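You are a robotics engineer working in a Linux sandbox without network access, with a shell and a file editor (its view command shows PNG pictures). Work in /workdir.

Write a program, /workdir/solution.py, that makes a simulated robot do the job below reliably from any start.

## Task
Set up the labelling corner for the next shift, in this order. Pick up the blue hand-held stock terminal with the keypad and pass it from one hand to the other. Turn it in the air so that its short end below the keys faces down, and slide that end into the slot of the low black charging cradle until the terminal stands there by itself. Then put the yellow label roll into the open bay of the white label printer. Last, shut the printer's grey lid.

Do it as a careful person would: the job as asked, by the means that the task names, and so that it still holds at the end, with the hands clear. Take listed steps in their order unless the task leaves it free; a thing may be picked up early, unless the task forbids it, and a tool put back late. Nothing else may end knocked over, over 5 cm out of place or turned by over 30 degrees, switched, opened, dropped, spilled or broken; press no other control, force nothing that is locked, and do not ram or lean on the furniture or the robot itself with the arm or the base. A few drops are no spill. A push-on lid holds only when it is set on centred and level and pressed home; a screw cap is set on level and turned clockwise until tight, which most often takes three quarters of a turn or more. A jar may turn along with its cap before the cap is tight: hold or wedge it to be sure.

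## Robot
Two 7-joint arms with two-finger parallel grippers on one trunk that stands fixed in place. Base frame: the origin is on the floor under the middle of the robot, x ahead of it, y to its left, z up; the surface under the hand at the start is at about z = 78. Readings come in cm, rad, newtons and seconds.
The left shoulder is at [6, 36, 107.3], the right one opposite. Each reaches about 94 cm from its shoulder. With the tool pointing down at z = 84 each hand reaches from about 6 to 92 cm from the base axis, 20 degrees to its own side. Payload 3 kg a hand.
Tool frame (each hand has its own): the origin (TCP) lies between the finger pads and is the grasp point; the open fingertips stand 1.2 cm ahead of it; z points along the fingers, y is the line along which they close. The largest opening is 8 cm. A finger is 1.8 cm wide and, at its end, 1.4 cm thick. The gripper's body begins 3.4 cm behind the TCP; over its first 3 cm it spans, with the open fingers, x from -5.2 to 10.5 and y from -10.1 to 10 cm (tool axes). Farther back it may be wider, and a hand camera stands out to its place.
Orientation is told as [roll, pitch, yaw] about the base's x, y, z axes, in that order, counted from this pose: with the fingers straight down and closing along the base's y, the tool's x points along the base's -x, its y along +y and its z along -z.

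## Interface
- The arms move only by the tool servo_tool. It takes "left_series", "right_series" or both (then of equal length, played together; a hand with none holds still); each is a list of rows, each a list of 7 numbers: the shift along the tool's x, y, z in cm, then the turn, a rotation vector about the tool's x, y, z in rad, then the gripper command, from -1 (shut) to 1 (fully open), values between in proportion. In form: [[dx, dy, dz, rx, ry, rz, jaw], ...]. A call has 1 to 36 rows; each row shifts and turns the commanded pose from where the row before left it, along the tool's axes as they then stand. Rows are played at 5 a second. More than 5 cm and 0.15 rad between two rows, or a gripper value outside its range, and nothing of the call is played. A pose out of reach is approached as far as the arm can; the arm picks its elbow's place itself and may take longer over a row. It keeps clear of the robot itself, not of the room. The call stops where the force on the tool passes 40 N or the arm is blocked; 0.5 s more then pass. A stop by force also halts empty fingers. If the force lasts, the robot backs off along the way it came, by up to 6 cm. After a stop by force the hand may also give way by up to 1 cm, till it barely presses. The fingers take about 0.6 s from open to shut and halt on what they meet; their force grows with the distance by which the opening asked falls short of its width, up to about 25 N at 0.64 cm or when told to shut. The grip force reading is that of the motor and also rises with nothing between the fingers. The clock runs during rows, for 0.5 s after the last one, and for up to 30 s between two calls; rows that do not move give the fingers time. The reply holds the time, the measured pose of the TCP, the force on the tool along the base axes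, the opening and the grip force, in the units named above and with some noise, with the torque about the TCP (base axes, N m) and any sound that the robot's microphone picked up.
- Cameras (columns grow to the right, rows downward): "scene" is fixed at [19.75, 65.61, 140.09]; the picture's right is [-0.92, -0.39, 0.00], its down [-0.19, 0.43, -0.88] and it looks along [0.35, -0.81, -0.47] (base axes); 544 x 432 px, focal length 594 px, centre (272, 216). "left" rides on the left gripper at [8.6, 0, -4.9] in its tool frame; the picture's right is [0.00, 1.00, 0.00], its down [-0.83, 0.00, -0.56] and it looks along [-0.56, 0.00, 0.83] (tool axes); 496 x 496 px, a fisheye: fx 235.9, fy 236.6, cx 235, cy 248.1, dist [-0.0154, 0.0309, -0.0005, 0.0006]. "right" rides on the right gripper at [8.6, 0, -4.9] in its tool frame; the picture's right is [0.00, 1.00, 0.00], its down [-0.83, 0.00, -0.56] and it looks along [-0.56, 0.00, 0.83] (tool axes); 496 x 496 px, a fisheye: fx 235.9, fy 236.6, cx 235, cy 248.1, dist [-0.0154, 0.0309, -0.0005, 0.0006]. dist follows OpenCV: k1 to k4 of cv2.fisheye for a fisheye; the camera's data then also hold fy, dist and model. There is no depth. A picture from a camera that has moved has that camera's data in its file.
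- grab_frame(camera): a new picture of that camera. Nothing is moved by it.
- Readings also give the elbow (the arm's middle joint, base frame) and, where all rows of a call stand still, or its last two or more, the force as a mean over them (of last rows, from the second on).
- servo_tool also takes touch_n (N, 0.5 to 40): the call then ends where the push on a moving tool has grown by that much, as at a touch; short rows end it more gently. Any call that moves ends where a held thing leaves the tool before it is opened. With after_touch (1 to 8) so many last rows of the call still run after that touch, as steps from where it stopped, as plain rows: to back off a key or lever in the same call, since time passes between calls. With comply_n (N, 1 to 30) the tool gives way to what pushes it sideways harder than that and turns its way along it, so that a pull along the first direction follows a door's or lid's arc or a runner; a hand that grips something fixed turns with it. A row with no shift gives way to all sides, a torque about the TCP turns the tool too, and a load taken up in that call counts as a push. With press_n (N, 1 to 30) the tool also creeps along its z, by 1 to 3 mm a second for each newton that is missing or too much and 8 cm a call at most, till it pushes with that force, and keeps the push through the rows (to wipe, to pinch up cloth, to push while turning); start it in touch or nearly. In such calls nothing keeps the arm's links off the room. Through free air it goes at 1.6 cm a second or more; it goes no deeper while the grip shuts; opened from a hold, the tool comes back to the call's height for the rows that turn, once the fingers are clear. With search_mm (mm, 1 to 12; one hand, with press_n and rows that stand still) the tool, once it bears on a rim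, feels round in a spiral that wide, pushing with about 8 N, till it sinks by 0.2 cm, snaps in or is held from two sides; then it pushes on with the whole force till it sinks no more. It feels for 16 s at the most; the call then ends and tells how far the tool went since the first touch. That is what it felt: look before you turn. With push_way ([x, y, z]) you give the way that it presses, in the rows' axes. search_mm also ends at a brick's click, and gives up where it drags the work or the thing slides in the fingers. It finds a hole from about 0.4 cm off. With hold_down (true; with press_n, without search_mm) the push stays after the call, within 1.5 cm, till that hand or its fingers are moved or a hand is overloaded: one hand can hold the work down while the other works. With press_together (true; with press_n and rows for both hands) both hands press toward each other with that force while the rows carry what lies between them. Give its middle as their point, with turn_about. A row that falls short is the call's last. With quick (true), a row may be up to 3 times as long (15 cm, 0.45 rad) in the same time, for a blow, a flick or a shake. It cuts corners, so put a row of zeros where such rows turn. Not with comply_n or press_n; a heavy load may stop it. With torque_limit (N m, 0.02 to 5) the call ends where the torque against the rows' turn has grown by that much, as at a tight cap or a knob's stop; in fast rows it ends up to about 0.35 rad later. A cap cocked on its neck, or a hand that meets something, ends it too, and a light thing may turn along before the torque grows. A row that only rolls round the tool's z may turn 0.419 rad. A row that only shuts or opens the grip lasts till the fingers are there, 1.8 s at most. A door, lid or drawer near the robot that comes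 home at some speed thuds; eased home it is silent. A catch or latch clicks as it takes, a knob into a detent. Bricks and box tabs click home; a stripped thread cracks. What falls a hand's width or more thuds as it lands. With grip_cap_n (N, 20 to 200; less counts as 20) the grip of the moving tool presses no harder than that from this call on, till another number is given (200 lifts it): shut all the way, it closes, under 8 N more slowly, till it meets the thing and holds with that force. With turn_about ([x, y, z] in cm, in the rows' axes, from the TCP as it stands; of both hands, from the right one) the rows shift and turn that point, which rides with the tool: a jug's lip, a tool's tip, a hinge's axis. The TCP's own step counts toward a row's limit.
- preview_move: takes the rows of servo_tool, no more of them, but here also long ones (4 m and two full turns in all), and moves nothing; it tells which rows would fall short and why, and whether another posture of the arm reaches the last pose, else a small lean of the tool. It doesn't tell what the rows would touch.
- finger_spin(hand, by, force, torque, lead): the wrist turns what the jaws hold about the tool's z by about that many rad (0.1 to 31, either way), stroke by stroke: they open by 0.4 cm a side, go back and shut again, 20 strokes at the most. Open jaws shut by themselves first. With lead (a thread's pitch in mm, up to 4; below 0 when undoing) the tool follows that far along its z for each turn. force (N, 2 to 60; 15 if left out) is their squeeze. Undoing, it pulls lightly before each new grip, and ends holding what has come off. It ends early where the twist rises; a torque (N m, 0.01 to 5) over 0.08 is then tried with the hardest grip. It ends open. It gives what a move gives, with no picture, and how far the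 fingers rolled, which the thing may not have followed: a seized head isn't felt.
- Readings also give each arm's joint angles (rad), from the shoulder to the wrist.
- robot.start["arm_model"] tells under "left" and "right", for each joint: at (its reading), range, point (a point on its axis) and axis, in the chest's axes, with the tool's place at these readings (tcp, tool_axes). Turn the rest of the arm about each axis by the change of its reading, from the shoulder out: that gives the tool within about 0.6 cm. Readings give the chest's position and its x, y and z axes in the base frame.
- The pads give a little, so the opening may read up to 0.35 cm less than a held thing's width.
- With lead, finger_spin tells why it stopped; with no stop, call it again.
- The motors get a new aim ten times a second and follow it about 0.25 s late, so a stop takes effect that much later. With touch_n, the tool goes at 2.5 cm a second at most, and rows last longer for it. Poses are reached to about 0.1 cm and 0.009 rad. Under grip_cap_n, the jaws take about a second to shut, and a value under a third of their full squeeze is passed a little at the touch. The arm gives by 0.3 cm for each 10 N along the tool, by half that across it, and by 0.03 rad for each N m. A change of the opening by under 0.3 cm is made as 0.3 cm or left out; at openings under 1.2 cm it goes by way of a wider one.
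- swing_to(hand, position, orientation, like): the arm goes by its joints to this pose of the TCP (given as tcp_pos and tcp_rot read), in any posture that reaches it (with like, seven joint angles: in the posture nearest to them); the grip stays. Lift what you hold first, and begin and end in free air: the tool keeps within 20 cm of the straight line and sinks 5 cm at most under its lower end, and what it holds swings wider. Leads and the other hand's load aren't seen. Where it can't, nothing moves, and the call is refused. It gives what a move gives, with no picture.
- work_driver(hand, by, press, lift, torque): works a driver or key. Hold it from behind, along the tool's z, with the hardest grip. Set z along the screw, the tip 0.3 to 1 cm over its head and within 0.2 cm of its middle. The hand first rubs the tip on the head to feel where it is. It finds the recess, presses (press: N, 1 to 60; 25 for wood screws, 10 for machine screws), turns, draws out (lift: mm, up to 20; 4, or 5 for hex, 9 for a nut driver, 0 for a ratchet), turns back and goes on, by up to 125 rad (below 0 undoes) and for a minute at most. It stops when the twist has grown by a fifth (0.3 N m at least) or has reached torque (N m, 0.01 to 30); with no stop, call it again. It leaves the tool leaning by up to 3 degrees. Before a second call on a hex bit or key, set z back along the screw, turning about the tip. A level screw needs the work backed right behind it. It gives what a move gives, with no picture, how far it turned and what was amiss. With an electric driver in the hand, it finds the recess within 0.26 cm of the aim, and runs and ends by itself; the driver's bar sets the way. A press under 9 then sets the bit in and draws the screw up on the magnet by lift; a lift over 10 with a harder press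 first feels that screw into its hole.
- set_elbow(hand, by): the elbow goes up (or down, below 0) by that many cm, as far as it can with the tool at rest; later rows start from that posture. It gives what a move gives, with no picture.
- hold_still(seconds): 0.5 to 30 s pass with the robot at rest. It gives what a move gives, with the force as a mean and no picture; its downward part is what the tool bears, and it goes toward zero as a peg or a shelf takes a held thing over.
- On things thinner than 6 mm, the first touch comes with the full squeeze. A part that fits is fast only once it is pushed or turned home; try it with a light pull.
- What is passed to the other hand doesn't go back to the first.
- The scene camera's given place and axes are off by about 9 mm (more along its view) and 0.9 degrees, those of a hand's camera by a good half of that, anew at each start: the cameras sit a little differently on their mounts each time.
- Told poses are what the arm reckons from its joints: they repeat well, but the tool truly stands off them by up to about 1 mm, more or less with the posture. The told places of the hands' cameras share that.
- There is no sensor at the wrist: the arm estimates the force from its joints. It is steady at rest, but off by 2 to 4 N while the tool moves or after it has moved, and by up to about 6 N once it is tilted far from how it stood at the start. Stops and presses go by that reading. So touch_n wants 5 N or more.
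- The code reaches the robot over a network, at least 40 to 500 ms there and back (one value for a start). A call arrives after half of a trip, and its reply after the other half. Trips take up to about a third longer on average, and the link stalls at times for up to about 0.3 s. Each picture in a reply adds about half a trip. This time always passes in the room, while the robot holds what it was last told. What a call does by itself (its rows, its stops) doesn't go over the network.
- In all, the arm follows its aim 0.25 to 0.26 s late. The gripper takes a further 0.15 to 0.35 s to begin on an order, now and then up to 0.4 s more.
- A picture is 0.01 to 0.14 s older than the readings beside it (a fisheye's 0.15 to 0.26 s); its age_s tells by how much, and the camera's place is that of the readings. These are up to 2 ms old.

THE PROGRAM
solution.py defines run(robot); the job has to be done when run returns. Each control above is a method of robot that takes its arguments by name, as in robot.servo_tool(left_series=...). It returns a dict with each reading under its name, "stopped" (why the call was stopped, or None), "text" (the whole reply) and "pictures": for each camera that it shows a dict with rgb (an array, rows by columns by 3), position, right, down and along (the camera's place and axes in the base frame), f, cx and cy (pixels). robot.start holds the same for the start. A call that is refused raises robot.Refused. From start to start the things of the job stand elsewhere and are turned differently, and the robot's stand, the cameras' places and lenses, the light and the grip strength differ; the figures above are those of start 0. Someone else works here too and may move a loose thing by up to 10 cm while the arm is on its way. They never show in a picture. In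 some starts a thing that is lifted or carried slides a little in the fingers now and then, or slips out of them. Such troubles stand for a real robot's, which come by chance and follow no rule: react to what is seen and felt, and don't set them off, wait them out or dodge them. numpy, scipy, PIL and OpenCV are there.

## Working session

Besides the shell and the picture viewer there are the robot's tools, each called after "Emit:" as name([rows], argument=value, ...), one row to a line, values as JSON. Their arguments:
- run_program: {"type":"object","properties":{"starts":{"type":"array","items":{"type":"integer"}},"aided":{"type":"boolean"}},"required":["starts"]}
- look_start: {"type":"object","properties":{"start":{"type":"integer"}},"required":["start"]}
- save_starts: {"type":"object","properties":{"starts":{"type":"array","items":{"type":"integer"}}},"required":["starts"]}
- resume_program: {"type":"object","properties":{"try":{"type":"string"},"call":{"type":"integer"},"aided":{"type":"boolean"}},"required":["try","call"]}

Start 0 reads:
t: 0.0
left_tcp_pos: [57.97, 23.84, 117.45]
left_tcp_rot: [0.0, 0.002, 0.0]
left_force: [0.0, 0.0, 0.0]
left_ft_torque: [0.0, 0.0, 0.0]
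left_grip_width: 7.99
left_grasp_force: 0.0
left_joint angles: [0.134, -0.091, 0.093, 1.908, 0.009, 1.326, 0.223]
left_elbow: [11.19, 34.49, 139.5]
right_tcp_pos: [47.24, -25.74, 120.48]
right_tcp_rot: [0.0, 0.0, 0.0]
right_force: [0.0, 0.0, 0.0]
right_ft_torque: [0.0, 0.0, 0.0]
right_grip_width: 7.99
right_grasp_force: 0.0
right_joint angles: [0.101, -0.429, 0.117, 2.164, 0.049, 1.403, 0.199]
right_elbow: [0.21, -35.59, 139.4]
chest position: [0.01, 0.02, 107.31]
chest axes: [[1.0, -0.0002, 0.0], [0.0002, 1.0, 0.0], [0.0, 0.0, 1.0]]
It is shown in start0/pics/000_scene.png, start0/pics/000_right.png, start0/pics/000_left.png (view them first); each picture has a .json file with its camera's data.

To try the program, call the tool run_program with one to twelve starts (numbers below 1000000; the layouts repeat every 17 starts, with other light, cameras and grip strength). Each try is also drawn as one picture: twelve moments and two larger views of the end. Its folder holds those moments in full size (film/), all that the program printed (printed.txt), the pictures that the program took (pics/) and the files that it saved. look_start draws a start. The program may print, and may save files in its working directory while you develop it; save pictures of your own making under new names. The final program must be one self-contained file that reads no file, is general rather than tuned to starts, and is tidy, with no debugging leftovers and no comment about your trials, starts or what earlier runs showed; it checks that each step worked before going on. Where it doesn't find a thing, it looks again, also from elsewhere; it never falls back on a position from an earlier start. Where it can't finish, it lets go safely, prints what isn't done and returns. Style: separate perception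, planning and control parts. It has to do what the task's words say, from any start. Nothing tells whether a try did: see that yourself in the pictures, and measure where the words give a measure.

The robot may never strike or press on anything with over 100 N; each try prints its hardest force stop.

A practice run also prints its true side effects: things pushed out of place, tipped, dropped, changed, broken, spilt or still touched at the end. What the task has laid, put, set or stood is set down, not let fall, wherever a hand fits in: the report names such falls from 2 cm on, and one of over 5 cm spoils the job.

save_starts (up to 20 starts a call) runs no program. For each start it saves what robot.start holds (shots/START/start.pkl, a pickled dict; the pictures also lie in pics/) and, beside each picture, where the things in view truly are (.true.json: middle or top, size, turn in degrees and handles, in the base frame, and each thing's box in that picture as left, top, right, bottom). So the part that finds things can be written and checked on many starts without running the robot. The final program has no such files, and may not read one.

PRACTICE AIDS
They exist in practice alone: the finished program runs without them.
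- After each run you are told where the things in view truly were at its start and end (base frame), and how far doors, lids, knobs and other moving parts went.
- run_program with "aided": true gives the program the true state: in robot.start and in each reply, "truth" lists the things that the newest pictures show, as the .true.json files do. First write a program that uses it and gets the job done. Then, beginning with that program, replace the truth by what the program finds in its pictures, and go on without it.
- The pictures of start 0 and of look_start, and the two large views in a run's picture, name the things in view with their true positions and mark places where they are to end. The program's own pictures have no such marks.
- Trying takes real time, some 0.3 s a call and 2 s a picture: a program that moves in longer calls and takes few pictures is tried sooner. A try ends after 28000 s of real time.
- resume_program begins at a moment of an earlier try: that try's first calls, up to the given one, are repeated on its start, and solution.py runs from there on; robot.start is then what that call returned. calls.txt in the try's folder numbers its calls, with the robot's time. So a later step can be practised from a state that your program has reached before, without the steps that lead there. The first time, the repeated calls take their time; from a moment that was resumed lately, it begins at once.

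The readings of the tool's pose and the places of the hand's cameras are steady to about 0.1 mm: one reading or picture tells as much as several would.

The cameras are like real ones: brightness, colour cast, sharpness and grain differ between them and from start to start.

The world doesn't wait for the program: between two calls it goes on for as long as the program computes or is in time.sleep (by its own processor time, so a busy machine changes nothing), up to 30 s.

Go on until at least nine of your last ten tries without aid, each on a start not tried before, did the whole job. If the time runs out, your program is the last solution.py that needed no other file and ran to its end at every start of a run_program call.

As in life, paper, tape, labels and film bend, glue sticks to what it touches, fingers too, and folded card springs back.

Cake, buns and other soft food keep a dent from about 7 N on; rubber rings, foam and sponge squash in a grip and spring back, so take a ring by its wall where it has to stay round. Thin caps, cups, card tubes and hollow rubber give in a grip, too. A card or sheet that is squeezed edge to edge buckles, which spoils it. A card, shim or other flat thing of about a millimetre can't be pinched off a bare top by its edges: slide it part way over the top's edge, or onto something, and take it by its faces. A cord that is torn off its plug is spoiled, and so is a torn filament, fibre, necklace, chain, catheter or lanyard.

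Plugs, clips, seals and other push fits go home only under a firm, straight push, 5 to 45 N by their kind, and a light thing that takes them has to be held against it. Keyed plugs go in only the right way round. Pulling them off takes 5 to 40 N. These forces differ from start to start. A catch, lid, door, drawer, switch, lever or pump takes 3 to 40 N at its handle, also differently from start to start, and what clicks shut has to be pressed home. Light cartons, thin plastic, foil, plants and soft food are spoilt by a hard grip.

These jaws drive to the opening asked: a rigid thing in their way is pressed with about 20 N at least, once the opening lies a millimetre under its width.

```bash
cd /workdir; ls -laR . | head -50; nproc; free -g; python3 -c "import cv2, scipy, numpy; print(cv2.__version__, scipy.__version__, numpy.__version__)"; python3 --version; pip list 2>/dev/null
```

```text
.:
total 16
drwxr-xr-x  4 agent agent 4096 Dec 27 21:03 .
drwxr-xr-x 22 root  root  4096 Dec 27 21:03 ..
drwxr-xr-x  2 agent agent 4096 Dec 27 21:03 pics
drwxr-xr-x  3 agent agent 4096 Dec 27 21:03 start0

./pics:
total 8
drwxr-xr-x 2 agent agent 4096 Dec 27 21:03 .
drwxr-xr-x 4 agent agent 4096 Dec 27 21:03 ..

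./start0:
total 12
drwxr-xr-x 3 agent agent 4096 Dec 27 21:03 .
drwxr-xr-x 4 agent agent 4096 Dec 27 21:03 ..
drwxr-xr-x 2 agent agent 4096 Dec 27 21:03 pics

./start0/pics:
total 972
drwxr-xr-x 2 agent agent   4096 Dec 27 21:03 .
drwxr-xr-x 3 agent agent   4096 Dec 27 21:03 ..
-rw-r--r-- 1 agent agent    269 Jan  1  1970 000_left.json
-rw-r--r-- 1 agent agent 291016 Jan  1  1970 000_left.png
-rw-r--r-- 1 agent agent    271 Jan  1  1970 000_right.json
-rw-r--r-- 1 agent agent 322540 Jan  1  1970 000_right.png
-rw-r--r-- 1 agent agent    195 Jan  1  1970 000_scene.json
-rw-r--r-- 1 agent agent 355736 Jan  1  1970 000_scene.png
2
               total        used        free      shared  buff/cache   available
Mem:               3           0           3           0           0           3
Swap:              0           0           0
4.12.0 1.16.1 2.3.5
Python 3.13.15
```

View /workdir/start0/pics/000_scene.png

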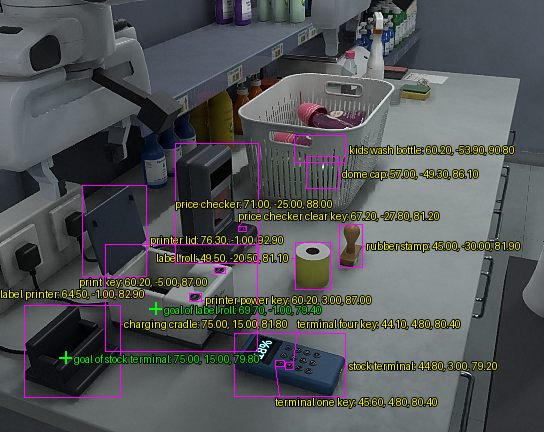

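View /workdir/start0/pics/000_right.png

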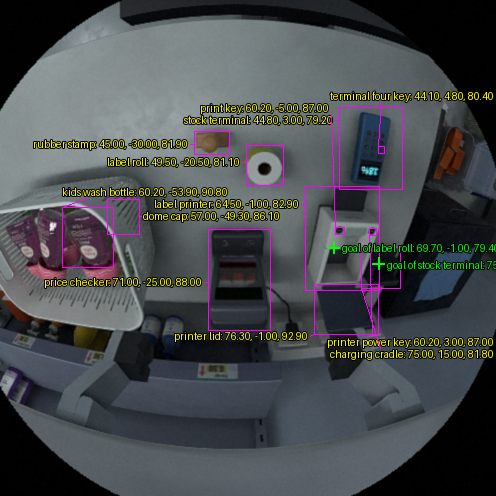

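View /workdir/start0/pics/000_left.png

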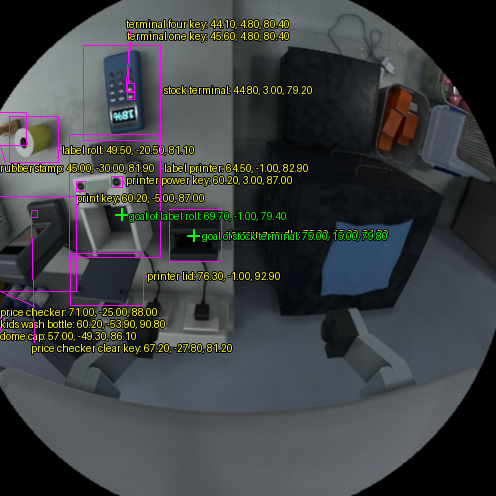

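Emit:
save_starts(starts=[0,1,2,3,4,5,6,7,8,9,10,11,12,13,14,15,16])

```text
shots/0: start.pkl, pics/000_scene.true.json, pics/000_right.true.json, pics/000_left.true.json
shots/1: start.pkl, pics/000_scene.true.json, pics/000_right.true.json, pics/000_left.true.json
shots/2: start.pkl, pics/000_scene.true.json, pics/000_right.true.json, pics/000_left.true.json
shots/3: start.pkl, pics/000_scene.true.json, pics/000_right.true.json, pics/000_left.true.json
shots/4: start.pkl, pics/000_scene.true.json, pics/000_right.true.json, pics/000_left.true.json
shots/5: start.pkl, pics/000_scene.true.json, pics/000_right.true.json, pics/000_left.true.json
shots/6: start.pkl, pics/000_scene.true.json, pics/000_right.true.json, pics/000_left.true.json
shots/7: start.pkl, pics/000_scene.true.json, pics/000_right.true.json, pics/000_left.true.json
shots/8: start.pkl, pics/000_scene.true.json, pics/000_right.true.json, pics/000_left.true.json
shots/9: start.pkl, pics/000_scene.true.json, pics/000_right.true.json, pics/000_left.true.json
shots/10: start.pkl, pics/000_scene.true.json, pics/000_right.true.json, pics/000_left.true.json
shots/11: start.pkl, pics/000_scene.true.json, pics/000_right.true.json, pics/000_left.true.json
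shots/12: start.pkl, pics/000_scene.true.json, pics/000_right.true.json, pics/000_left.true.json
shots/13: start.pkl, pics/000_scene.true.json, pics/000_right.true.json, pics/000_left.true.json
shots/14: start.pkl, pics/000_scene.true.json, pics/000_right.true.json, pics/000_left.true.json
shots/15: start.pkl, pics/000_scene.true.json, pics/000_right.true.json, pics/000_left.true.json
shots/16: start.pkl, pics/000_scene.true.json, pics/000_right.true.json, pics/000_left.true.json
```

```bash
cd /workdir; cat start0/pics/*.json; ls -R shots | head -30; cat shots/0/pics/*scene*.true.json
```

```text
{"position": [49.51, 23.83, 122.41], "right": [-0.0004, 1.0, -0.0003], "down": [0.8279, 0.0006, 0.5609], "along": [0.5609, -0.0, -0.8279], "f": 235.9, "cx": 235.0, "cy": 248.1, "fy": 236.6, "dist": [-0.0154, 0.0309, -0.0005, 0.0006], "model": "fisheye", "age_s": 0.177}{"position": [38.67, -25.71, 125.42], "right": [-0.0007, 1.0, 0.0003], "down": [0.8271, 0.0005, 0.5621], "along": [0.5621, 0.0007, -0.8271], "f": 235.9, "cx": 235.0, "cy": 248.1, "fy": 236.6, "dist": [-0.0154, 0.0309, -0.0005, 0.0006], "model": "fisheye", "age_s": 0.235}{"position": [19.75, 65.61, 140.09], "right": [-0.919, -0.3943, 0.0], "down": [-0.1851, 0.4313, -0.883], "along": [0.3482, -0.8114, -0.4694], "f": 593.5, "cx": 272.0, "cy": 216.0, "age_s": 0.121}shots:
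0
1
10
11
12
13
14
15
16
2
3
4
5
6
7
8
9

shots/0:
pics
start.pkl

shots/0/pics:
000_left.json
000_left.png
000_left.true.json
000_right.json
000_right.png
000_right.true.json
{"time_s": 0.0, "things": [{"name": "stock terminal", "centre": [44.8, 3.0, 79.2], "size": [7.0, 2.4, 15.5], "yaw": -90.0, "tilt": 90, "foot_top_z": [78.0, 80.4], "box": [234, 333, 345, 396]}, {"name": "charging cradle well", "top": [75.0, 15.0, 79.8], "size": [7.6, 2.9], "yaw": -90.0}, {"name": "label roll", "centre": [49.5, -20.5, 81.1], "size": [6.2, 6.2, 6.2], "yaw": -28.0, "tilt": 0, "foot_top_z": [78.0, 84.2], "box": [295, 242, 330, 289]}, {"name": "printer roll bay", "top": [69.7, -1.0, 79.4], "size": [9.2, 9.0], "yaw": -90.0}, {"name": "printer lid", "centre": [76.3, -1.0, 92.9], "handles": [[77.2, -1.0, 98.5]], "moves": "turns", "axis": [0.0, 1.0, 0.0], "pivot": [75.3, -1.0, 87.4], "now": 100.0, "shut_open": [0.0, 100.0], "box": [82, 185, 146, 276]}, {"name": "printer power key", "centre": [60.2, 3.0, 87.0], "handles": [[60.2, 3.0, 87.1]], "moves": "slides", "axis": [0.0, 0.0, -1.0], "now": -0.0, "shut_open": [0.0, 0.2], "box": [189, 293, 201, 301]}, {"name": "rubber stamp", "centre": [45.0, -30.0, 81.9], "size": [6.2, 3.2, 7.8], "yaw": -90.0, "tilt": 0, "foot_top_z": [78.0, 85.8], "handles": [[45.0, -30.0, 84.1]], "box": [339, 224, 362, 267]}, {"name": "print key", "centre": [60.2, -5.0, 87.0], "handles": [[60.2, -5.0, 87.1]], "moves": "slides", "axis": [0.0, 0.0, -1.0], "now": -0.0, "shut_open": [0.0, 0.2], "box": [214, 267, 225, 273]}, {"name": "charging cradle", "centre": [75.0, 15.0, 81.8], "size": [10.4, 10.0, 7.7], "yaw": -90.0, "tilt": 0, "foot_top_z": [78.0, 85.7], "box": [24, 305, 120, 397]}, {"name": "price checker", "centre": [71.0, -25.0, 88.0], "size": [12.0, 12.5, 20.0], "yaw":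 -90.0, "tilt": 0, "foot_top_z": [78.0, 98.0], "box": [175, 143, 258, 263]}, {"name": "kids wash bottle", "centre": [60.2, -53.9, 90.8], "size": [9.4, 4.7, 12.5], "yaw": -87.0, "tilt": 87, "foot_top_z": [88.1, 93.5], "box": [294, 135, 345, 162]}, {"name": "dome cap", "centre": [57.0, -49.3, 86.1], "size": [9.0, 5.9, 5.2], "yaw": 88.0, "tilt": 90, "foot_top_z": [82.1, 90.1], "box": [306, 156, 338, 188]}, {"name": "terminal one key", "centre": [45.6, 4.8, 80.4], "handles": [[45.6, 4.8, 80.5]], "moves": "slides", "axis": [0.0, 0.0, -1.0], "now": -0.0, "shut_open": [0.0, 0.2], "box": [275, 360, 284, 366]}, {"name": "label printer", "centre": [64.5, -1.0, 82.9], "size": [12.0, 22.0, 9.8], "yaw": -90.0, "tilt": 0, "foot_top_z": [78.0, 87.8], "box": [105, 244, 257, 351]}, {"name": "terminal four key", "centre": [44.1, 4.8, 80.4], "handles": [[44.1, 4.8, 80.5]], "moves": "slides", "axis": [0.0, 0.0, -1.0], "now": -0.0, "shut_open": [0.0, 0.2], "box": [285, 362, 293, 369]}, {"name": "price checker clear key", "centre": [67.2, -27.8, 81.2], "handles": [[67.2, -27.8, 81.3]], "moves": "slides", "axis": [0.0, 0.0, -1.0], "now": -0.0, "shut_open": [0.0, 0.2], "box": [238, 226, 246, 231]}]}
```

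```bash
cd /workdir; cat > summ.py <<'E'
import json,pickle,sys,glob
import numpy as np
for s in map(int,sys.argv[1:]):
    d=pickle.load(open(f'shots/{s}/start.pkl','rb'))
    T={}
    for c in ('scene','left','right'):
        for t in json.load(open(f'shots/{s}/pics/000_{c}.true.json'))['things']:
            T.setdefault(t['name'],t)
    print('== ',s,'L',d['left_tcp_pos'],d['left_tcp_rot'],'R',d['right_tcp_pos'],d['right_tcp_rot'],'scene',d['pictures']['scene']['position'], 'chest', d.get('chest position'))
    for n in sorted(T):
        t=T[n]
        if 'key' in n: continue
        print('   ',n,{k:v for k,v in t.items() if k not in('name','box','moves','foot_top_z','shut_open')})
E
python3 summ.py 0 1 2 3 4 5; python3 -c "
import pickle
d=pickle.load(open('shots/0/start.pkl','rb'))
for k,v in d.items():
    if k=='pictures':
        for c,p in v.items(): print(c,{a:(b if a!='rgb' else b.shape) for a,b in p.items()})
    else: print(k,repr(v))
"
```

```text
==  0 L [57.97, 23.84, 117.45] [0.0, 0.002, 0.0] R [47.24, -25.74, 120.48] [0.0, 0.0, 0.0] scene [ 19.75  65.61 140.09] chest [0.01, 0.02, 107.31]
    charging cradle {'centre': [75.0, 15.0, 81.8], 'size': [10.4, 10.0, 7.7], 'yaw': -90.0, 'tilt': 0}
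    charging cradle well {'top': [75.0, 15.0, 79.8], 'size': [7.6, 2.9], 'yaw': -90.0}
    dome cap {'centre': [57.0, -49.3, 86.1], 'size': [9.0, 5.9, 5.2], 'yaw': 88.0, 'tilt': 90}
    kids wash bottle {'centre': [60.2, -53.9, 90.8], 'size': [9.4, 4.7, 12.5], 'yaw': -87.0, 'tilt': 87}
    label printer {'centre': [64.5, -1.0, 82.9], 'size': [12.0, 22.0, 9.8], 'yaw': -90.0, 'tilt': 0}
    label roll {'centre': [49.5, -20.5, 81.1], 'size': [6.2, 6.2, 6.2], 'yaw': -28.0, 'tilt': 0}
    price checker {'centre': [71.0, -25.0, 88.0], 'size': [12.0, 12.5, 20.0], 'yaw': -90.0, 'tilt': 0}
    printer lid {'centre': [76.3, -1.0, 92.9], 'handles': [[77.2, -1.0, 98.5]], 'axis': [0.0, 1.0, 0.0], 'pivot': [75.3, -1.0, 87.4], 'now': 100.0}
    printer roll bay {'top': [69.7, -1.0, 79.4], 'size': [9.2, 9.0], 'yaw': -90.0}
    rubber stamp {'centre': [45.0, -30.0, 81.9], 'size': [6.2, 3.2, 7.8], 'yaw': -90.0, 'tilt': 0, 'handles': [[45.0, -30.0, 84.1]]}
    stock terminal {'centre': [44.8, 3.0, 79.2], 'size': [7.0, 2.4, 15.5], 'yaw': -90.0, 'tilt': 90}
==  1 L [60.03, 21.58, 119.22] [0.0, 0.0, 0.0] R [61.0, -31.79, 111.56] [0.0, 0.0, -0.002] scene [ 27.36  58.57 152.09] chest [-0.01, -0.0, 107.28]
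    charging cradle well {'top': [75.0, 15.0, 79.8], 'size': [7.6, 2.9], 'yaw': -90.0}
    dome cap {'centre': [67.7, -53.5, 91.1], 'size': [9.0, 5.9, 5.2], 'yaw': -87.0, 'tilt': 87}
    kids wash bottle {'centre': [60.2, -53.9, 90.8], 'size': [9.4, 4.7, 12.5], 'yaw': -87.0, 'tilt': 87}
    label roll {'centre': [37.1, -33.0, 81.1], 'size': [6.2, 6.2, 6.2], 'yaw': -88.0, 'tilt': 0}
    price checker {'centre': [71.0, -25.0, 88.0], 'size': [12.0, 12.5, 20.0], 'yaw': -90.0, 'tilt': 0}
    printer lid {'centre': [76.3, -1.0, 92.9], 'handles': [[77.2, -1.0, 98.5]], 'axis': [0.0, 1.0, 0.0], 'pivot': [75.3, -1.0, 87.4], 'now': 100.0}
    printer roll bay {'top': [69.7, -1.0, 79.4], 'size': [9.2, 9.0], 'yaw': -90.0}
    rubber stamp {'centre': [45.0, -30.0, 81.9], 'size': [6.2, 3.2, 7.8], 'yaw': -90.0, 'tilt': 0, 'handles': [[45.0, -30.0, 84.1]]}
    stock terminal {'centre': [44.8, 3.0, 79.2], 'size': [7.0, 2.4, 15.5], 'yaw': -90.0, 'tilt': 90}
==  2 L [59.19, 27.55, 116.13] [0.0, 0.0, 0.0] R [62.28, -26.95, 120.57] [0.0, 0.002, 0.0] scene [ 61.61  67.54 145.66] chest [-0.02, 0.01, 107.32]
    charging cradle {'centre': [75.0, 15.0, 81.8], 'size': [10.4, 10.0, 7.7], 'yaw': -90.0, 'tilt': 0}
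    charging cradle well {'top': [75.0, 15.0, 79.8], 'size': [7.6, 2.9], 'yaw': -90.0}
    dome cap {'centre': [67.7, -53.5, 91.1], 'size': [9.0, 5.9, 5.2], 'yaw': -87.0, 'tilt': 87}
    kids wash bottle {'centre': [60.2, -53.9, 90.8], 'size': [9.4, 4.7, 12.5], 'yaw': -87.0, 'tilt': 87}
    label roll {'centre': [24.7, -9.0, 81.1], 'size': [6.2, 6.2, 6.2], 'yaw': -15.0, 'tilt': 0}
    price checker {'centre': [71.0, -25.0, 88.0], 'size': [12.0, 12.5, 20.0], 'yaw': -90.0, 'tilt': 0}
    printer lid {'centre': [76.3, -1.0, 92.9], 'handles': [[77.2, -1.0, 98.5]], 'axis': [0.0, 1.0, 0.0], 'pivot': [75.3, -1.0, 87.4], 'now': 100.0}
    printer roll bay {'top': [69.7, -1.0, 79.4], 'size': [9.2, 9.0], 'yaw': -90.0}
    rubber stamp {'centre': [45.0, -30.0, 81.9], 'size': [6.2, 3.2, 7.8], 'yaw': -90.0, 'tilt': 0, 'handles': [[45.0, -30.0, 84.1]]}
    stock terminal {'centre': [44.8, 3.0, 79.2], 'size': [7.0, 2.4, 15.5], 'yaw': -90.0, 'tilt': 90}
==  3 L [55.25, 19.34, 115.71] [0.0, 0.0, -0.005] R [50.67, -19.25, 121.88] [0.0, 0.0, 0.0] scene [ 36.65  68.45 144.45] chest [-0.0, 0.01, 107.3]
    charging cradle {'centre': [75.0, 15.0, 81.8], 'size': [10.4, 10.0, 7.7], 'yaw': -90.0, 'tilt': 0}
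    charging cradle well {'top': [75.0, 15.0, 79.8], 'size': [7.6, 2.9], 'yaw': -90.0}
    label printer {'centre': [64.5, -1.0, 82.9], 'size': [12.0, 22.0, 9.8], 'yaw': -90.0, 'tilt': 0}
    label roll {'centre': [36.3, -12.1, 81.1], 'size': [6.2, 6.2, 6.2], 'yaw': -34.0, 'tilt': 0}
    printer lid {'centre': [76.3, -1.0, 92.9], 'handles': [[77.2, -1.0, 98.5]], 'axis': [0.0, 1.0, 0.0], 'pivot': [75.3, -1.0, 87.4], 'now': 100.0}
    printer roll bay {'top': [69.7, -1.0, 79.4], 'size': [9.2, 9.0], 'yaw': -90.0}
    stock terminal {'centre': [44.8, 3.0, 79.2], 'size': [7.0, 2.4, 15.5], 'yaw': -90.0, 'tilt': 90}
==  4 L [61.77, 16.65, 111.77] [0.0, 0.0, 0.0] R [54.21, -20.46, 113.05] [0.0, 0.0, 0.002] scene [ 87.65 -42.   170.24] chest [-0.01, -0.0, 107.3]
    charging cradle {'centre': [75.0, 15.0, 81.8], 'size': [10.4, 10.0, 7.7], 'yaw': -90.0, 'tilt': 0}
    charging cradle well {'top': [75.0, 15.0, 79.8], 'size': [7.6, 2.9], 'yaw': -90.0}
    label printer {'centre': [64.5, -1.0, 82.9], 'size': [12.0, 22.0, 9.8], 'yaw': -90.0, 'tilt': 0}
    label roll {'centre': [28.6, -30.9, 81.1], 'size': [6.2, 6.2, 6.2], 'yaw': 17.0, 'tilt': 0}
    price checker {'centre': [71.0, -25.0, 88.0], 'size': [12.0, 12.5, 20.0], 'yaw': -90.0, 'tilt': 0}
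    printer lid {'centre': [76.3, -1.0, 92.9], 'handles': [[77.2, -1.0, 98.5]], 'axis': [0.0, 1.0, 0.0], 'pivot': [75.3, -1.0, 87.4], 'now': 100.0}
    printer roll bay {'top': [69.8, -1.0, 79.4], 'size': [9.2, 9.0], 'yaw': -90.0}
    rubber stamp {'centre': [45.0, -30.0, 81.9], 'size': [6.2, 3.2, 7.8], 'yaw': -90.0, 'tilt': 0, 'handles': [[45.0, -30.0, 84.1]]}
    stock terminal {'centre': [44.7, 3.0, 79.2], 'size': [7.0, 2.4, 15.5], 'yaw': -90.0, 'tilt': 90}
==  5 L [52.42, 23.28, 114.95] [0.0, 0.003, 0.0] R [57.86, -27.82, 118.92] [0.0, 0.0, 0.0] scene [ 98.04 -45.56 151.78] chest [0.01, -0.0, 107.3]
    charging cradle well {'top': [75.0, 15.0, 79.8], 'size': [7.6, 2.9], 'yaw': -90.0}
    dome cap {'centre': [67.7, -53.5, 91.1], 'size': [9.0, 5.9, 5.2], 'yaw': -87.0, 'tilt': 87}
    kids wash bottle {'centre': [60.2, -53.9, 90.8], 'size': [9.4, 4.7, 12.5], 'yaw': -87.0, 'tilt': 87}
    label roll {'centre': [29.4, 4.6, 81.1], 'size': [6.2, 6.2, 6.2], 'yaw': 9.0, 'tilt': 0}
    price checker {'centre': [71.0, -25.0, 88.0], 'size': [12.0, 12.5, 20.0], 'yaw': -90.0, 'tilt': 0}
    printer lid {'centre': [76.3, -1.0, 92.9], 'handles': [[77.2, -1.0, 98.5]], 'axis': [0.0, 1.0, 0.0], 'pivot': [75.3, -1.0, 87.4], 'now': 100.0}
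    printer roll bay {'top': [69.8, -1.0, 79.4], 'size': [9.2, 9.0], 'yaw': -90.0}
    stock terminal {'centre': [44.7, 3.0, 79.2], 'size': [7.0, 2.4, 15.5], 'yaw': -90.0, 'tilt': 90}
stopped None
text 't: 0.0\nleft_tcp_pos: [57.97, 23.84, 117.45]\nleft_tcp_rot: [0.0, 0.002, 0.0]\nleft_force: [0.0, 0.0, 0.0]\nleft_ft_torque: [0.0, 0.0, 0.0]\nleft_grip_width: 7.99\nleft_grasp_force: 0.0\nleft_joint angles: [0.134, -0.091, 0.093, 1.908, 0.009, 1.326, 0.223]\nleft_elbow: [11.19, 34.49, 139.5]\nright_tcp_pos: [47.24, -25.74, 120.48]\nright_tcp_rot: [0.0, 0.0, 0.0]\nright_force: [0.0, 0.0, 0.0]\nright_ft_torque: [0.0, 0.0, 0.0]\nright_grip_width: 7.99\nright_grasp_force: 0.0\nright_joint angles: [0.101, -0.429, 0.117, 2.164, 0.049, 1.403, 0.199]\nright_elbow: [0.21, -35.59, 139.4]\nchest position: [0.01, 0.02, 107.31]\nchest axes: [[1.0, -0.0002, 0.0], [0.0002, 1.0, 0.0], [0.0, 0.0, 1.0]]'
t 0.0
left_tcp_pos [57.97, 23.84, 117.45]
left_tcp_rot [0.0, 0.002, 0.0]
left_force [0.0, 0.0, 0.0]
left_ft_torque [0.0, 0.0, 0.0]
left_grip_width 7.99
left_grasp_force 0.0
left_joint angles [0.134, -0.091, 0.093, 1.908, 0.009, 1.326, 0.223]
left_elbow [11.19, 34.49, 139.5]
right_tcp_pos [47.24, -25.74, 120.48]
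right_tcp_rot [0.0, 0.0, 0.0]
right_force [0.0, 0.0, 0.0]
right_ft_torque [0.0, 0.0, 0.0]
right_grip_width 7.99
right_grasp_force 0.0
right_joint angles [0.101, -0.429, 0.117, 2.164, 0.049, 1.403, 0.199]
right_elbow [0.21, -35.59, 139.4]
chest position [0.01, 0.02, 107.31]
chest axes [[1.0, -0.0002, 0.0], [0.0002, 1.0, 0.0], [0.0, 0.0, 1.0]]
scene {'position': array([ 19.75,  65.61, 140.09]), 'right': array([-0.919 , -0.3943,  0.    ]), 'down': array([-0.1851,  0.4313, -0.883 ]), 'along': array([ 0.3482, -0.8114, -0.4694]), 'f': 593.5, 'cx': 272.0, 'cy': 216.0, 'age_s': 0.121, 'rgb': (432, 544, 3)}
right {'position': array([ 38.67, -25.71, 125.42]), 'right': array([-7.e-04,  1.e+00,  3.e-04]), 'down': array([8.271e-01, 5.000e-04, 5.621e-01]), 'along': array([ 5.621e-01,  7.000e-04, -8.271e-01]), 'f': 235.9, 'cx': 235.0, 'cy': 248.1, 'fy': 236.6, 'dist': array([-0.0154,  0.0309, -0.0005,  0.0006]), 'model': 'fisheye', 'age_s': 0.235, 'rgb': (496, 496, 3)}
left {'position': array([ 49.51,  23.83, 122.41]), 'right': array([-4.e-04,  1.e+00, -3.e-04]), 'down': array([8.279e-01, 6.000e-04, 5.609e-01]), 'along': array([ 0.5609, -0.    , -0.8279]), 'f': 235.9, 'cx': 235.0, 'cy': 248.1, 'fy': 236.6, 'dist': array([-0.0154,  0.0309, -0.0005,  0.0006]), 'model': 'fisheye', 'age_s': 0.177, 'rgb': (496, 496, 3)}
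arm_model {'left': {'at': [0.13352, -0.09146, 0.09198, 1.90782, 0.00908, 1.3261, 0.22253], 'range': [[-2.86234, 2.86234], [-1.72788, 1.72788], [-2.86234, 2.86234], [0.10472, 3.03687], [-2.86234, 2.86234], [-0.57596, 3.12414], [-3.64774, 2.07694]], 'point': [[6.0, 36.0, 0.0], [6.0, 36.0, 0.0], [3.14, 36.38, 31.47], [11.15, 34.54, 32.22], [49.41, 25.79, 30.87], [49.41, 25.79, 30.87], [57.98, 23.84, 20.16]], 'axis': [[0.0, 0.0, -1.0], [0.1332, 0.9911, 0.0], [0.0905, -0.0122, -0.9958], [0.2232, 0.9747, 0.0084], [-0.9459, 0.2145, 0.2435], [0.2211, 0.9753, -0.0004], [0.0013, 0.0001, 1.0]], 'slides': [False, False, False, False, False, False, False], 'tcp': [57.97, 23.84, 10.16], 'tool_axes': [[-1.0, 0.0004, 0.0013], [0.0004, 1.0, -0.0001], [-0.0013, -0.0001, -1.0]]}, 'right': {'at': [0.10071, -0.429, 0.11694, 2.16438, 0.04957, 1.40394, 0.19897], 'range': [[-2.86234, 2.86234], [-1.72788, 1.72788], [-2.86234, 2.86234], [0.10472, 3.03687], [-2.86234, 2.86234], [-0.57596, 3.12414], [-3.64774, 2.07694]], 'point': [[6.0, -36.0, 0.0], [6.0, -36.0, 0.0], [-7.08, -37.32, 28.74], [0.24, -35.62, 32.14], [38.62, -27.46, 33.89], [38.62, -27.46, 33.89], [47.24, -25.72, 23.19]], 'axis': [[0.0, 0.0, 1.0], [-0.1006, 0.9949, 0.0], [-0.4139, -0.0418, 0.9094], [-0.2054, 0.9775, -0.0485], [0.9666, 0.1949, -0.1662], [-0.1976, 0.9803, 0.0003], [-0.0002, 0.0003, -1.0]], 'slides': [False, False, False, False, False, False, False], 'tcp': [47.24, -25.72, 13.19], 'tool_axes': [[-1.0, 0.0001, 0.0002], [0.0001, 1.0, 0.0003], [-0.0002, 0.0003, -1.0]]}}
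```

```bash
cd /workdir; cat > summ.py <<'E'
import json,pickle,sys,glob
import numpy as np
for s in map(int,sys.argv[1:]):
    d=pickle.load(open(f'shots/{s}/start.pkl','rb'))
    T={}
    for c in ('scene','left','right'):
        for t in json.load(open(f'shots/{s}/pics/000_{c}.true.json'))['things']:
            T.setdefault(t['name'],t)
    print('== ',s,'L',d['left_tcp_pos'],'R',d['right_tcp_pos'],'scene',d['pictures']['scene']['position'])
    o=[]
    for n in ('stock terminal','label roll','charging cradle well','printer roll bay','price checker','rubber stamp','printer lid'):
        t=T.get(n)
        if t: o.append(f"{n.split()[-1]} {t.get('centre',t.get('top'))} {t.get('yaw',t.get('now'))} {t.get('tilt','')}")
    print('    ',' | '.join(o), set(T)-{'stock terminal','label roll','charging cradle well','printer roll bay','price checker','rubber stamp','printer lid','dome cap','kids wash bottle','charging cradle','label printer','print key','printer power key','terminal one key','terminal four key','price checker clear key'})
E
python3 summ.py $(seq 0 16)
python3 - <<'E'
import cv2,numpy as np
ims=[cv2.resize(cv2.imread(f'/workdir/shots/{s}/pics/000_scene.png'),(408,324)) for s in range(16)]
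cv2.imwrite('/workdir/pics/m_scene.png',np.vstack([np.hstack(ims[i*4:i*4+4]) for i in range(4)]))
E
```

```text
==  0 L [57.97, 23.84, 117.45] R [47.24, -25.74, 120.48] scene [ 19.75  65.61 140.09]
     terminal [44.8, 3.0, 79.2] -90.0 90 | roll [49.5, -20.5, 81.1] -28.0 0 | well [75.0, 15.0, 79.8] -90.0  | bay [69.7, -1.0, 79.4] -90.0  | checker [71.0, -25.0, 88.0] -90.0 0 | stamp [45.0, -30.0, 81.9] -90.0 0 | lid [76.3, -1.0, 92.9] 100.0  set()
==  1 L [60.03, 21.58, 119.22] R [61.0, -31.79, 111.56] scene [ 27.36  58.57 152.09]
     terminal [44.8, 3.0, 79.2] -90.0 90 | roll [37.1, -33.0, 81.1] -88.0 0 | well [75.0, 15.0, 79.8] -90.0  | bay [69.7, -1.0, 79.4] -90.0  | checker [71.0, -25.0, 88.0] -90.0 0 | stamp [45.0, -30.0, 81.9] -90.0 0 | lid [76.3, -1.0, 92.9] 100.0  {'price checker power key'}
==  2 L [59.19, 27.55, 116.13] R [62.28, -26.95, 120.57] scene [ 61.61  67.54 145.66]
     terminal [44.8, 3.0, 79.2] -90.0 90 | roll [24.7, -9.0, 81.1] -15.0 0 | well [75.0, 15.0, 79.8] -90.0  | bay [69.7, -1.0, 79.4] -90.0  | checker [71.0, -25.0, 88.0] -90.0 0 | stamp [45.0, -30.0, 81.9] -90.0 0 | lid [76.3, -1.0, 92.9] 100.0  {'price checker power key'}
==  3 L [55.25, 19.34, 115.71] R [50.67, -19.25, 121.88] scene [ 36.65  68.45 144.45]
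     terminal [44.8, 3.0, 79.2] -90.0 90 | roll [36.3, -12.1, 81.1] -34.0 0 | well [75.0, 15.0, 79.8] -90.0  | bay [69.7, -1.0, 79.4] -90.0  | lid [76.3, -1.0, 92.9] 100.0  {'terminal seven key', 'terminal three key', 'terminal two key', 'terminal clear key', 'terminal five key'}
==  4 L [61.77, 16.65, 111.77] R [54.21, -20.46, 113.05] scene [ 87.65 -42.   170.24]
     terminal [44.7, 3.0, 79.2] -90.0 90 | roll [28.6, -30.9, 81.1] 17.0 0 | well [75.0, 15.0, 79.8] -90.0  | bay [69.8, -1.0, 79.4] -90.0  | checker [71.0, -25.0, 88.0] -90.0 0 | stamp [45.0, -30.0, 81.9] -90.0 0 | lid [76.3, -1.0, 92.9] 100.0  {'price checker power key', 'terminal two key'}
==  5 L [52.42, 23.28, 114.95] R [57.86, -27.82, 118.92] scene [ 98.04 -45.56 151.78]
     terminal [44.7, 3.0, 79.2] -90.0 90 | roll [29.4, 4.6, 81.1] 9.0 0 | well [75.0, 15.0, 79.8] -90.0  | bay [69.8, -1.0, 79.4] -90.0  | checker [71.0, -25.0, 88.0] -90.0 0 | lid [76.3, -1.0, 92.9] 100.0  {'price checker power key'}
==  6 L [58.0, 30.92, 113.88] R [56.72, -17.12, 112.66] scene [ 97.5    3.56 165.56]
     terminal [44.8, 3.0, 79.2] -90.0 90 | roll [25.4, -5.3, 81.1] -97.0 0 | well [75.0, 15.0, 79.8] -90.0  | bay [69.7, -1.0, 79.4] -90.0  | checker [71.0, -25.0, 88.0] -90.0 0 | stamp [45.0, -30.0, 81.9] -90.0 0 | lid [76.3, -1.0, 92.9] 100.0  {'price checker power key', 'terminal nine key', 'terminal three key', 'terminal six key', 'terminal two key'}
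==  7 L [61.28, 29.5, 112.86] R [61.09, -26.37, 116.46] scene [ 91.14 -51.97 149.05]
     terminal [49.8, 3.0, 79.2] -90.0 90 | roll [44.6, -10.3, 81.1] -57.0 0 | well [80.0, 15.0, 79.8] -90.0  | bay [74.7, -1.0, 79.4] -90.0  | checker [76.0, -25.0, 88.0] -90.0 0 | stamp [50.0, -30.0, 81.9] -90.0 0 | lid [81.3, -1.0, 92.9] 100.0  {'price checker power key'}
==  8 L [57.77, 23.9, 119.71] R [48.32, -21.11, 121.14] scene [ 57.05  72.14 141.41]
     terminal [44.7, -2.0, 79.2] -90.0 90 | roll [24.5, -24.2, 81.1] 129.0 0 | well [75.0, 10.0, 79.8] -90.0  | bay [69.7, -6.0, 79.4] -90.0  | checker [71.0, -30.0, 88.0] -90.0 0 | stamp [45.0, -35.0, 81.9] -90.0 0 | lid [76.3, -6.0, 92.9] 100.0  {'price checker power key', 'terminal six key', 'terminal nine key', 'terminal three key', 'terminal enter key'}
==  9 L [57.36, 22.32, 121.26] R [54.89, -21.53, 117.65] scene [ 19.57  62.08 146.13]
     terminal [44.7, 3.0, 79.2] -90.0 90 | roll [46.4, -15.8, 81.1] 124.0 0 | well [75.0, 15.0, 79.8] -90.0  | bay [69.8, -1.0, 79.4] -90.0  | checker [71.0, -25.0, 88.0] -90.0 0 | stamp [45.0, -30.0, 81.9] -90.0 0 | lid [76.3, -1.0, 92.9] 100.0  {'price checker power key'}
==  10 L [50.75, 14.78, 120.05] R [64.0, -26.13, 115.05] scene [ 41.84  50.2  164.88]
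     terminal [44.7, 3.0, 79.2] -90.0 90 | roll [38.5, -25.2, 81.1] 170.0 0 | well [75.0, 15.0, 79.8] -90.0  | bay [69.8, -1.0, 79.4] -90.0  | checker [71.0, -25.0, 88.0] -90.0 0 | stamp [45.0, -30.0, 81.9] -90.0 0 | lid [76.3, -1.0, 92.9] 100.0  {'price checker power key'}
==  11 L [60.63, 22.26, 115.32] R [59.96, -28.52, 121.67] scene [ 90.75 -28.57 168.54]
     terminal [44.8, 3.0, 79.2] -90.0 90 | roll [32.1, 5.0, 81.1] 91.0 0 | well [75.0, 15.0, 79.8] -90.0  | bay [69.7, -1.0, 79.4] -90.0  | checker [71.0, -25.0, 88.0] -90.0 0 | lid [76.3, -1.0, 92.9] 100.0  {'price checker power key'}
==  12 L [54.11, 25.88, 113.69] R [51.52, -26.33, 119.66] scene [ 72.77 -56.26 160.42]
     terminal [44.8, 3.0, 79.2] -90.0 90 | roll [23.9, -22.0, 81.1] -98.0 0 | well [75.0, 15.0, 79.8] -90.0  | bay [69.7, -1.0, 79.4] -90.0  | checker [71.0, -25.0, 88.0] -90.0 0 | stamp [45.0, -30.0, 81.9] -90.0 0 | lid [76.3, -1.0, 92.9] 100.0  {'terminal seven key', 'terminal two key'}
==  13 L [52.98, 20.24, 118.99] R [66.06, -19.72, 112.29] scene [ 62.45  70.87 144.86]
     terminal [49.8, 8.0, 79.2] -90.0 90 | roll [63.0, -26.3, 81.1] 20.0 0 | well [80.0, 20.0, 79.8] -90.0  | bay [74.8, 4.0, 79.4] -90.0  | checker [76.0, -20.0, 88.0] -90.0 0 | stamp [50.0, -25.0, 81.9] -90.0 0 | lid [81.3, 4.0, 92.9] 100.0  {'price checker power key'}
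==  14 L [52.27, 21.44, 112.74] R [62.35, -23.8, 118.18] scene [ 99.24 -51.5  152.14]
     terminal [44.7, 3.0, 79.2] -90.0 90 | roll [59.0, -29.0, 81.1] -48.0 0 | well [75.0, 15.0, 79.8] -90.0  | bay [69.8, -1.0, 79.4] -90.0  | checker [71.0, -25.0, 88.0] -90.0 0 | lid [76.3, -1.0, 92.9] 100.0  {'price checker power key', 'terminal seven key', 'terminal two key', 'terminal clear key', 'terminal five key'}
==  15 L [52.25, 24.1, 120.07] R [56.8, -24.53, 119.15] scene [ 74.31 -45.15 169.93]
     terminal [49.8, 8.0, 79.2] -90.0 90 | roll [64.2, -19.0, 81.1] -66.0 0 | well [80.0, 20.0, 79.8] -90.0  | bay [74.8, 4.0, 79.4] -90.0  | checker [76.0, -20.0, 88.0] -90.0 0 | stamp [50.0, -25.0, 81.9] -90.0 0 | lid [81.3, 4.0, 92.9] 100.0  {'price checker power key'}
==  16 L [51.51, 19.97, 112.4] R [57.21, -28.49, 121.3] scene [ 86.46 -36.47 169.05]
     terminal [44.7, 3.0, 79.2] -90.0 90 | roll [52.9, -23.3, 81.1] -72.0 0 | well [75.0, 15.0, 79.8] -90.0  | bay [69.8, -1.0, 79.4] -90.0  | checker [71.0, -25.0, 88.0] -90.0 0 | lid [76.3, -1.0, 92.9] 100.0  {'terminal seven key', 'terminal three key', 'terminal eight key', 'terminal two key', 'terminal clear key', 'terminal five key'}
```

View /workdir/pics/m_scene.png

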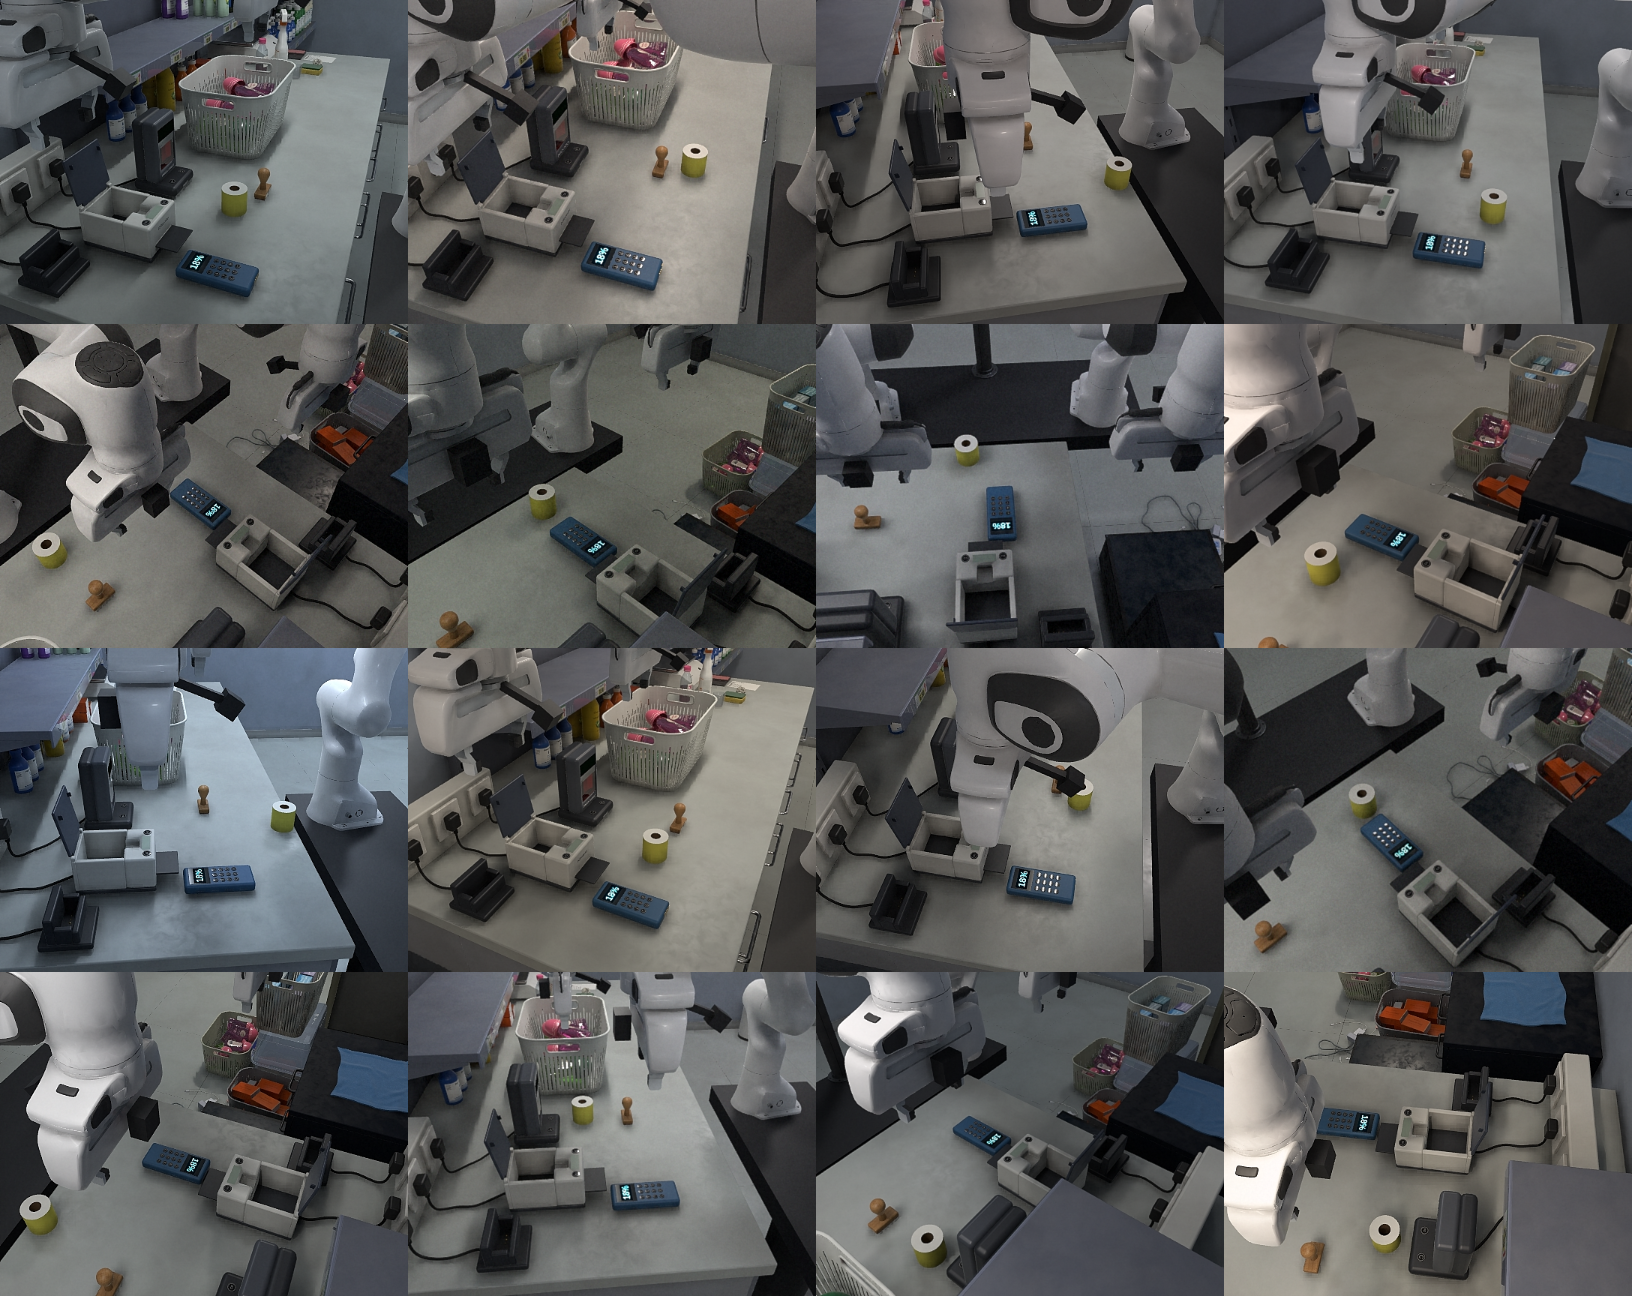

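```bash
cd /workdir; python3 - <<'E'
import cv2,numpy as np
def crop(s,x0,y0,x1,y1,k=3,cam='scene',g=1.4):
    im=cv2.imread(f'shots/{s}/pics/000_{cam}.png')[y0:y1,x0:x1]
    im=cv2.resize(im,None,fx=k,fy=k,interpolation=cv2.INTER_CUBIC)
    return np.clip(255*(im/255.)**(1/g),0,255).astype(np.uint8)
a=crop(13,40,170,400,420,4)
cv2.imwrite('pics/a.png',a)
a=crop(9,0,140,360,420,4)
cv2.imwrite('pics/b.png',a)
E
```

```text
(no output)
```

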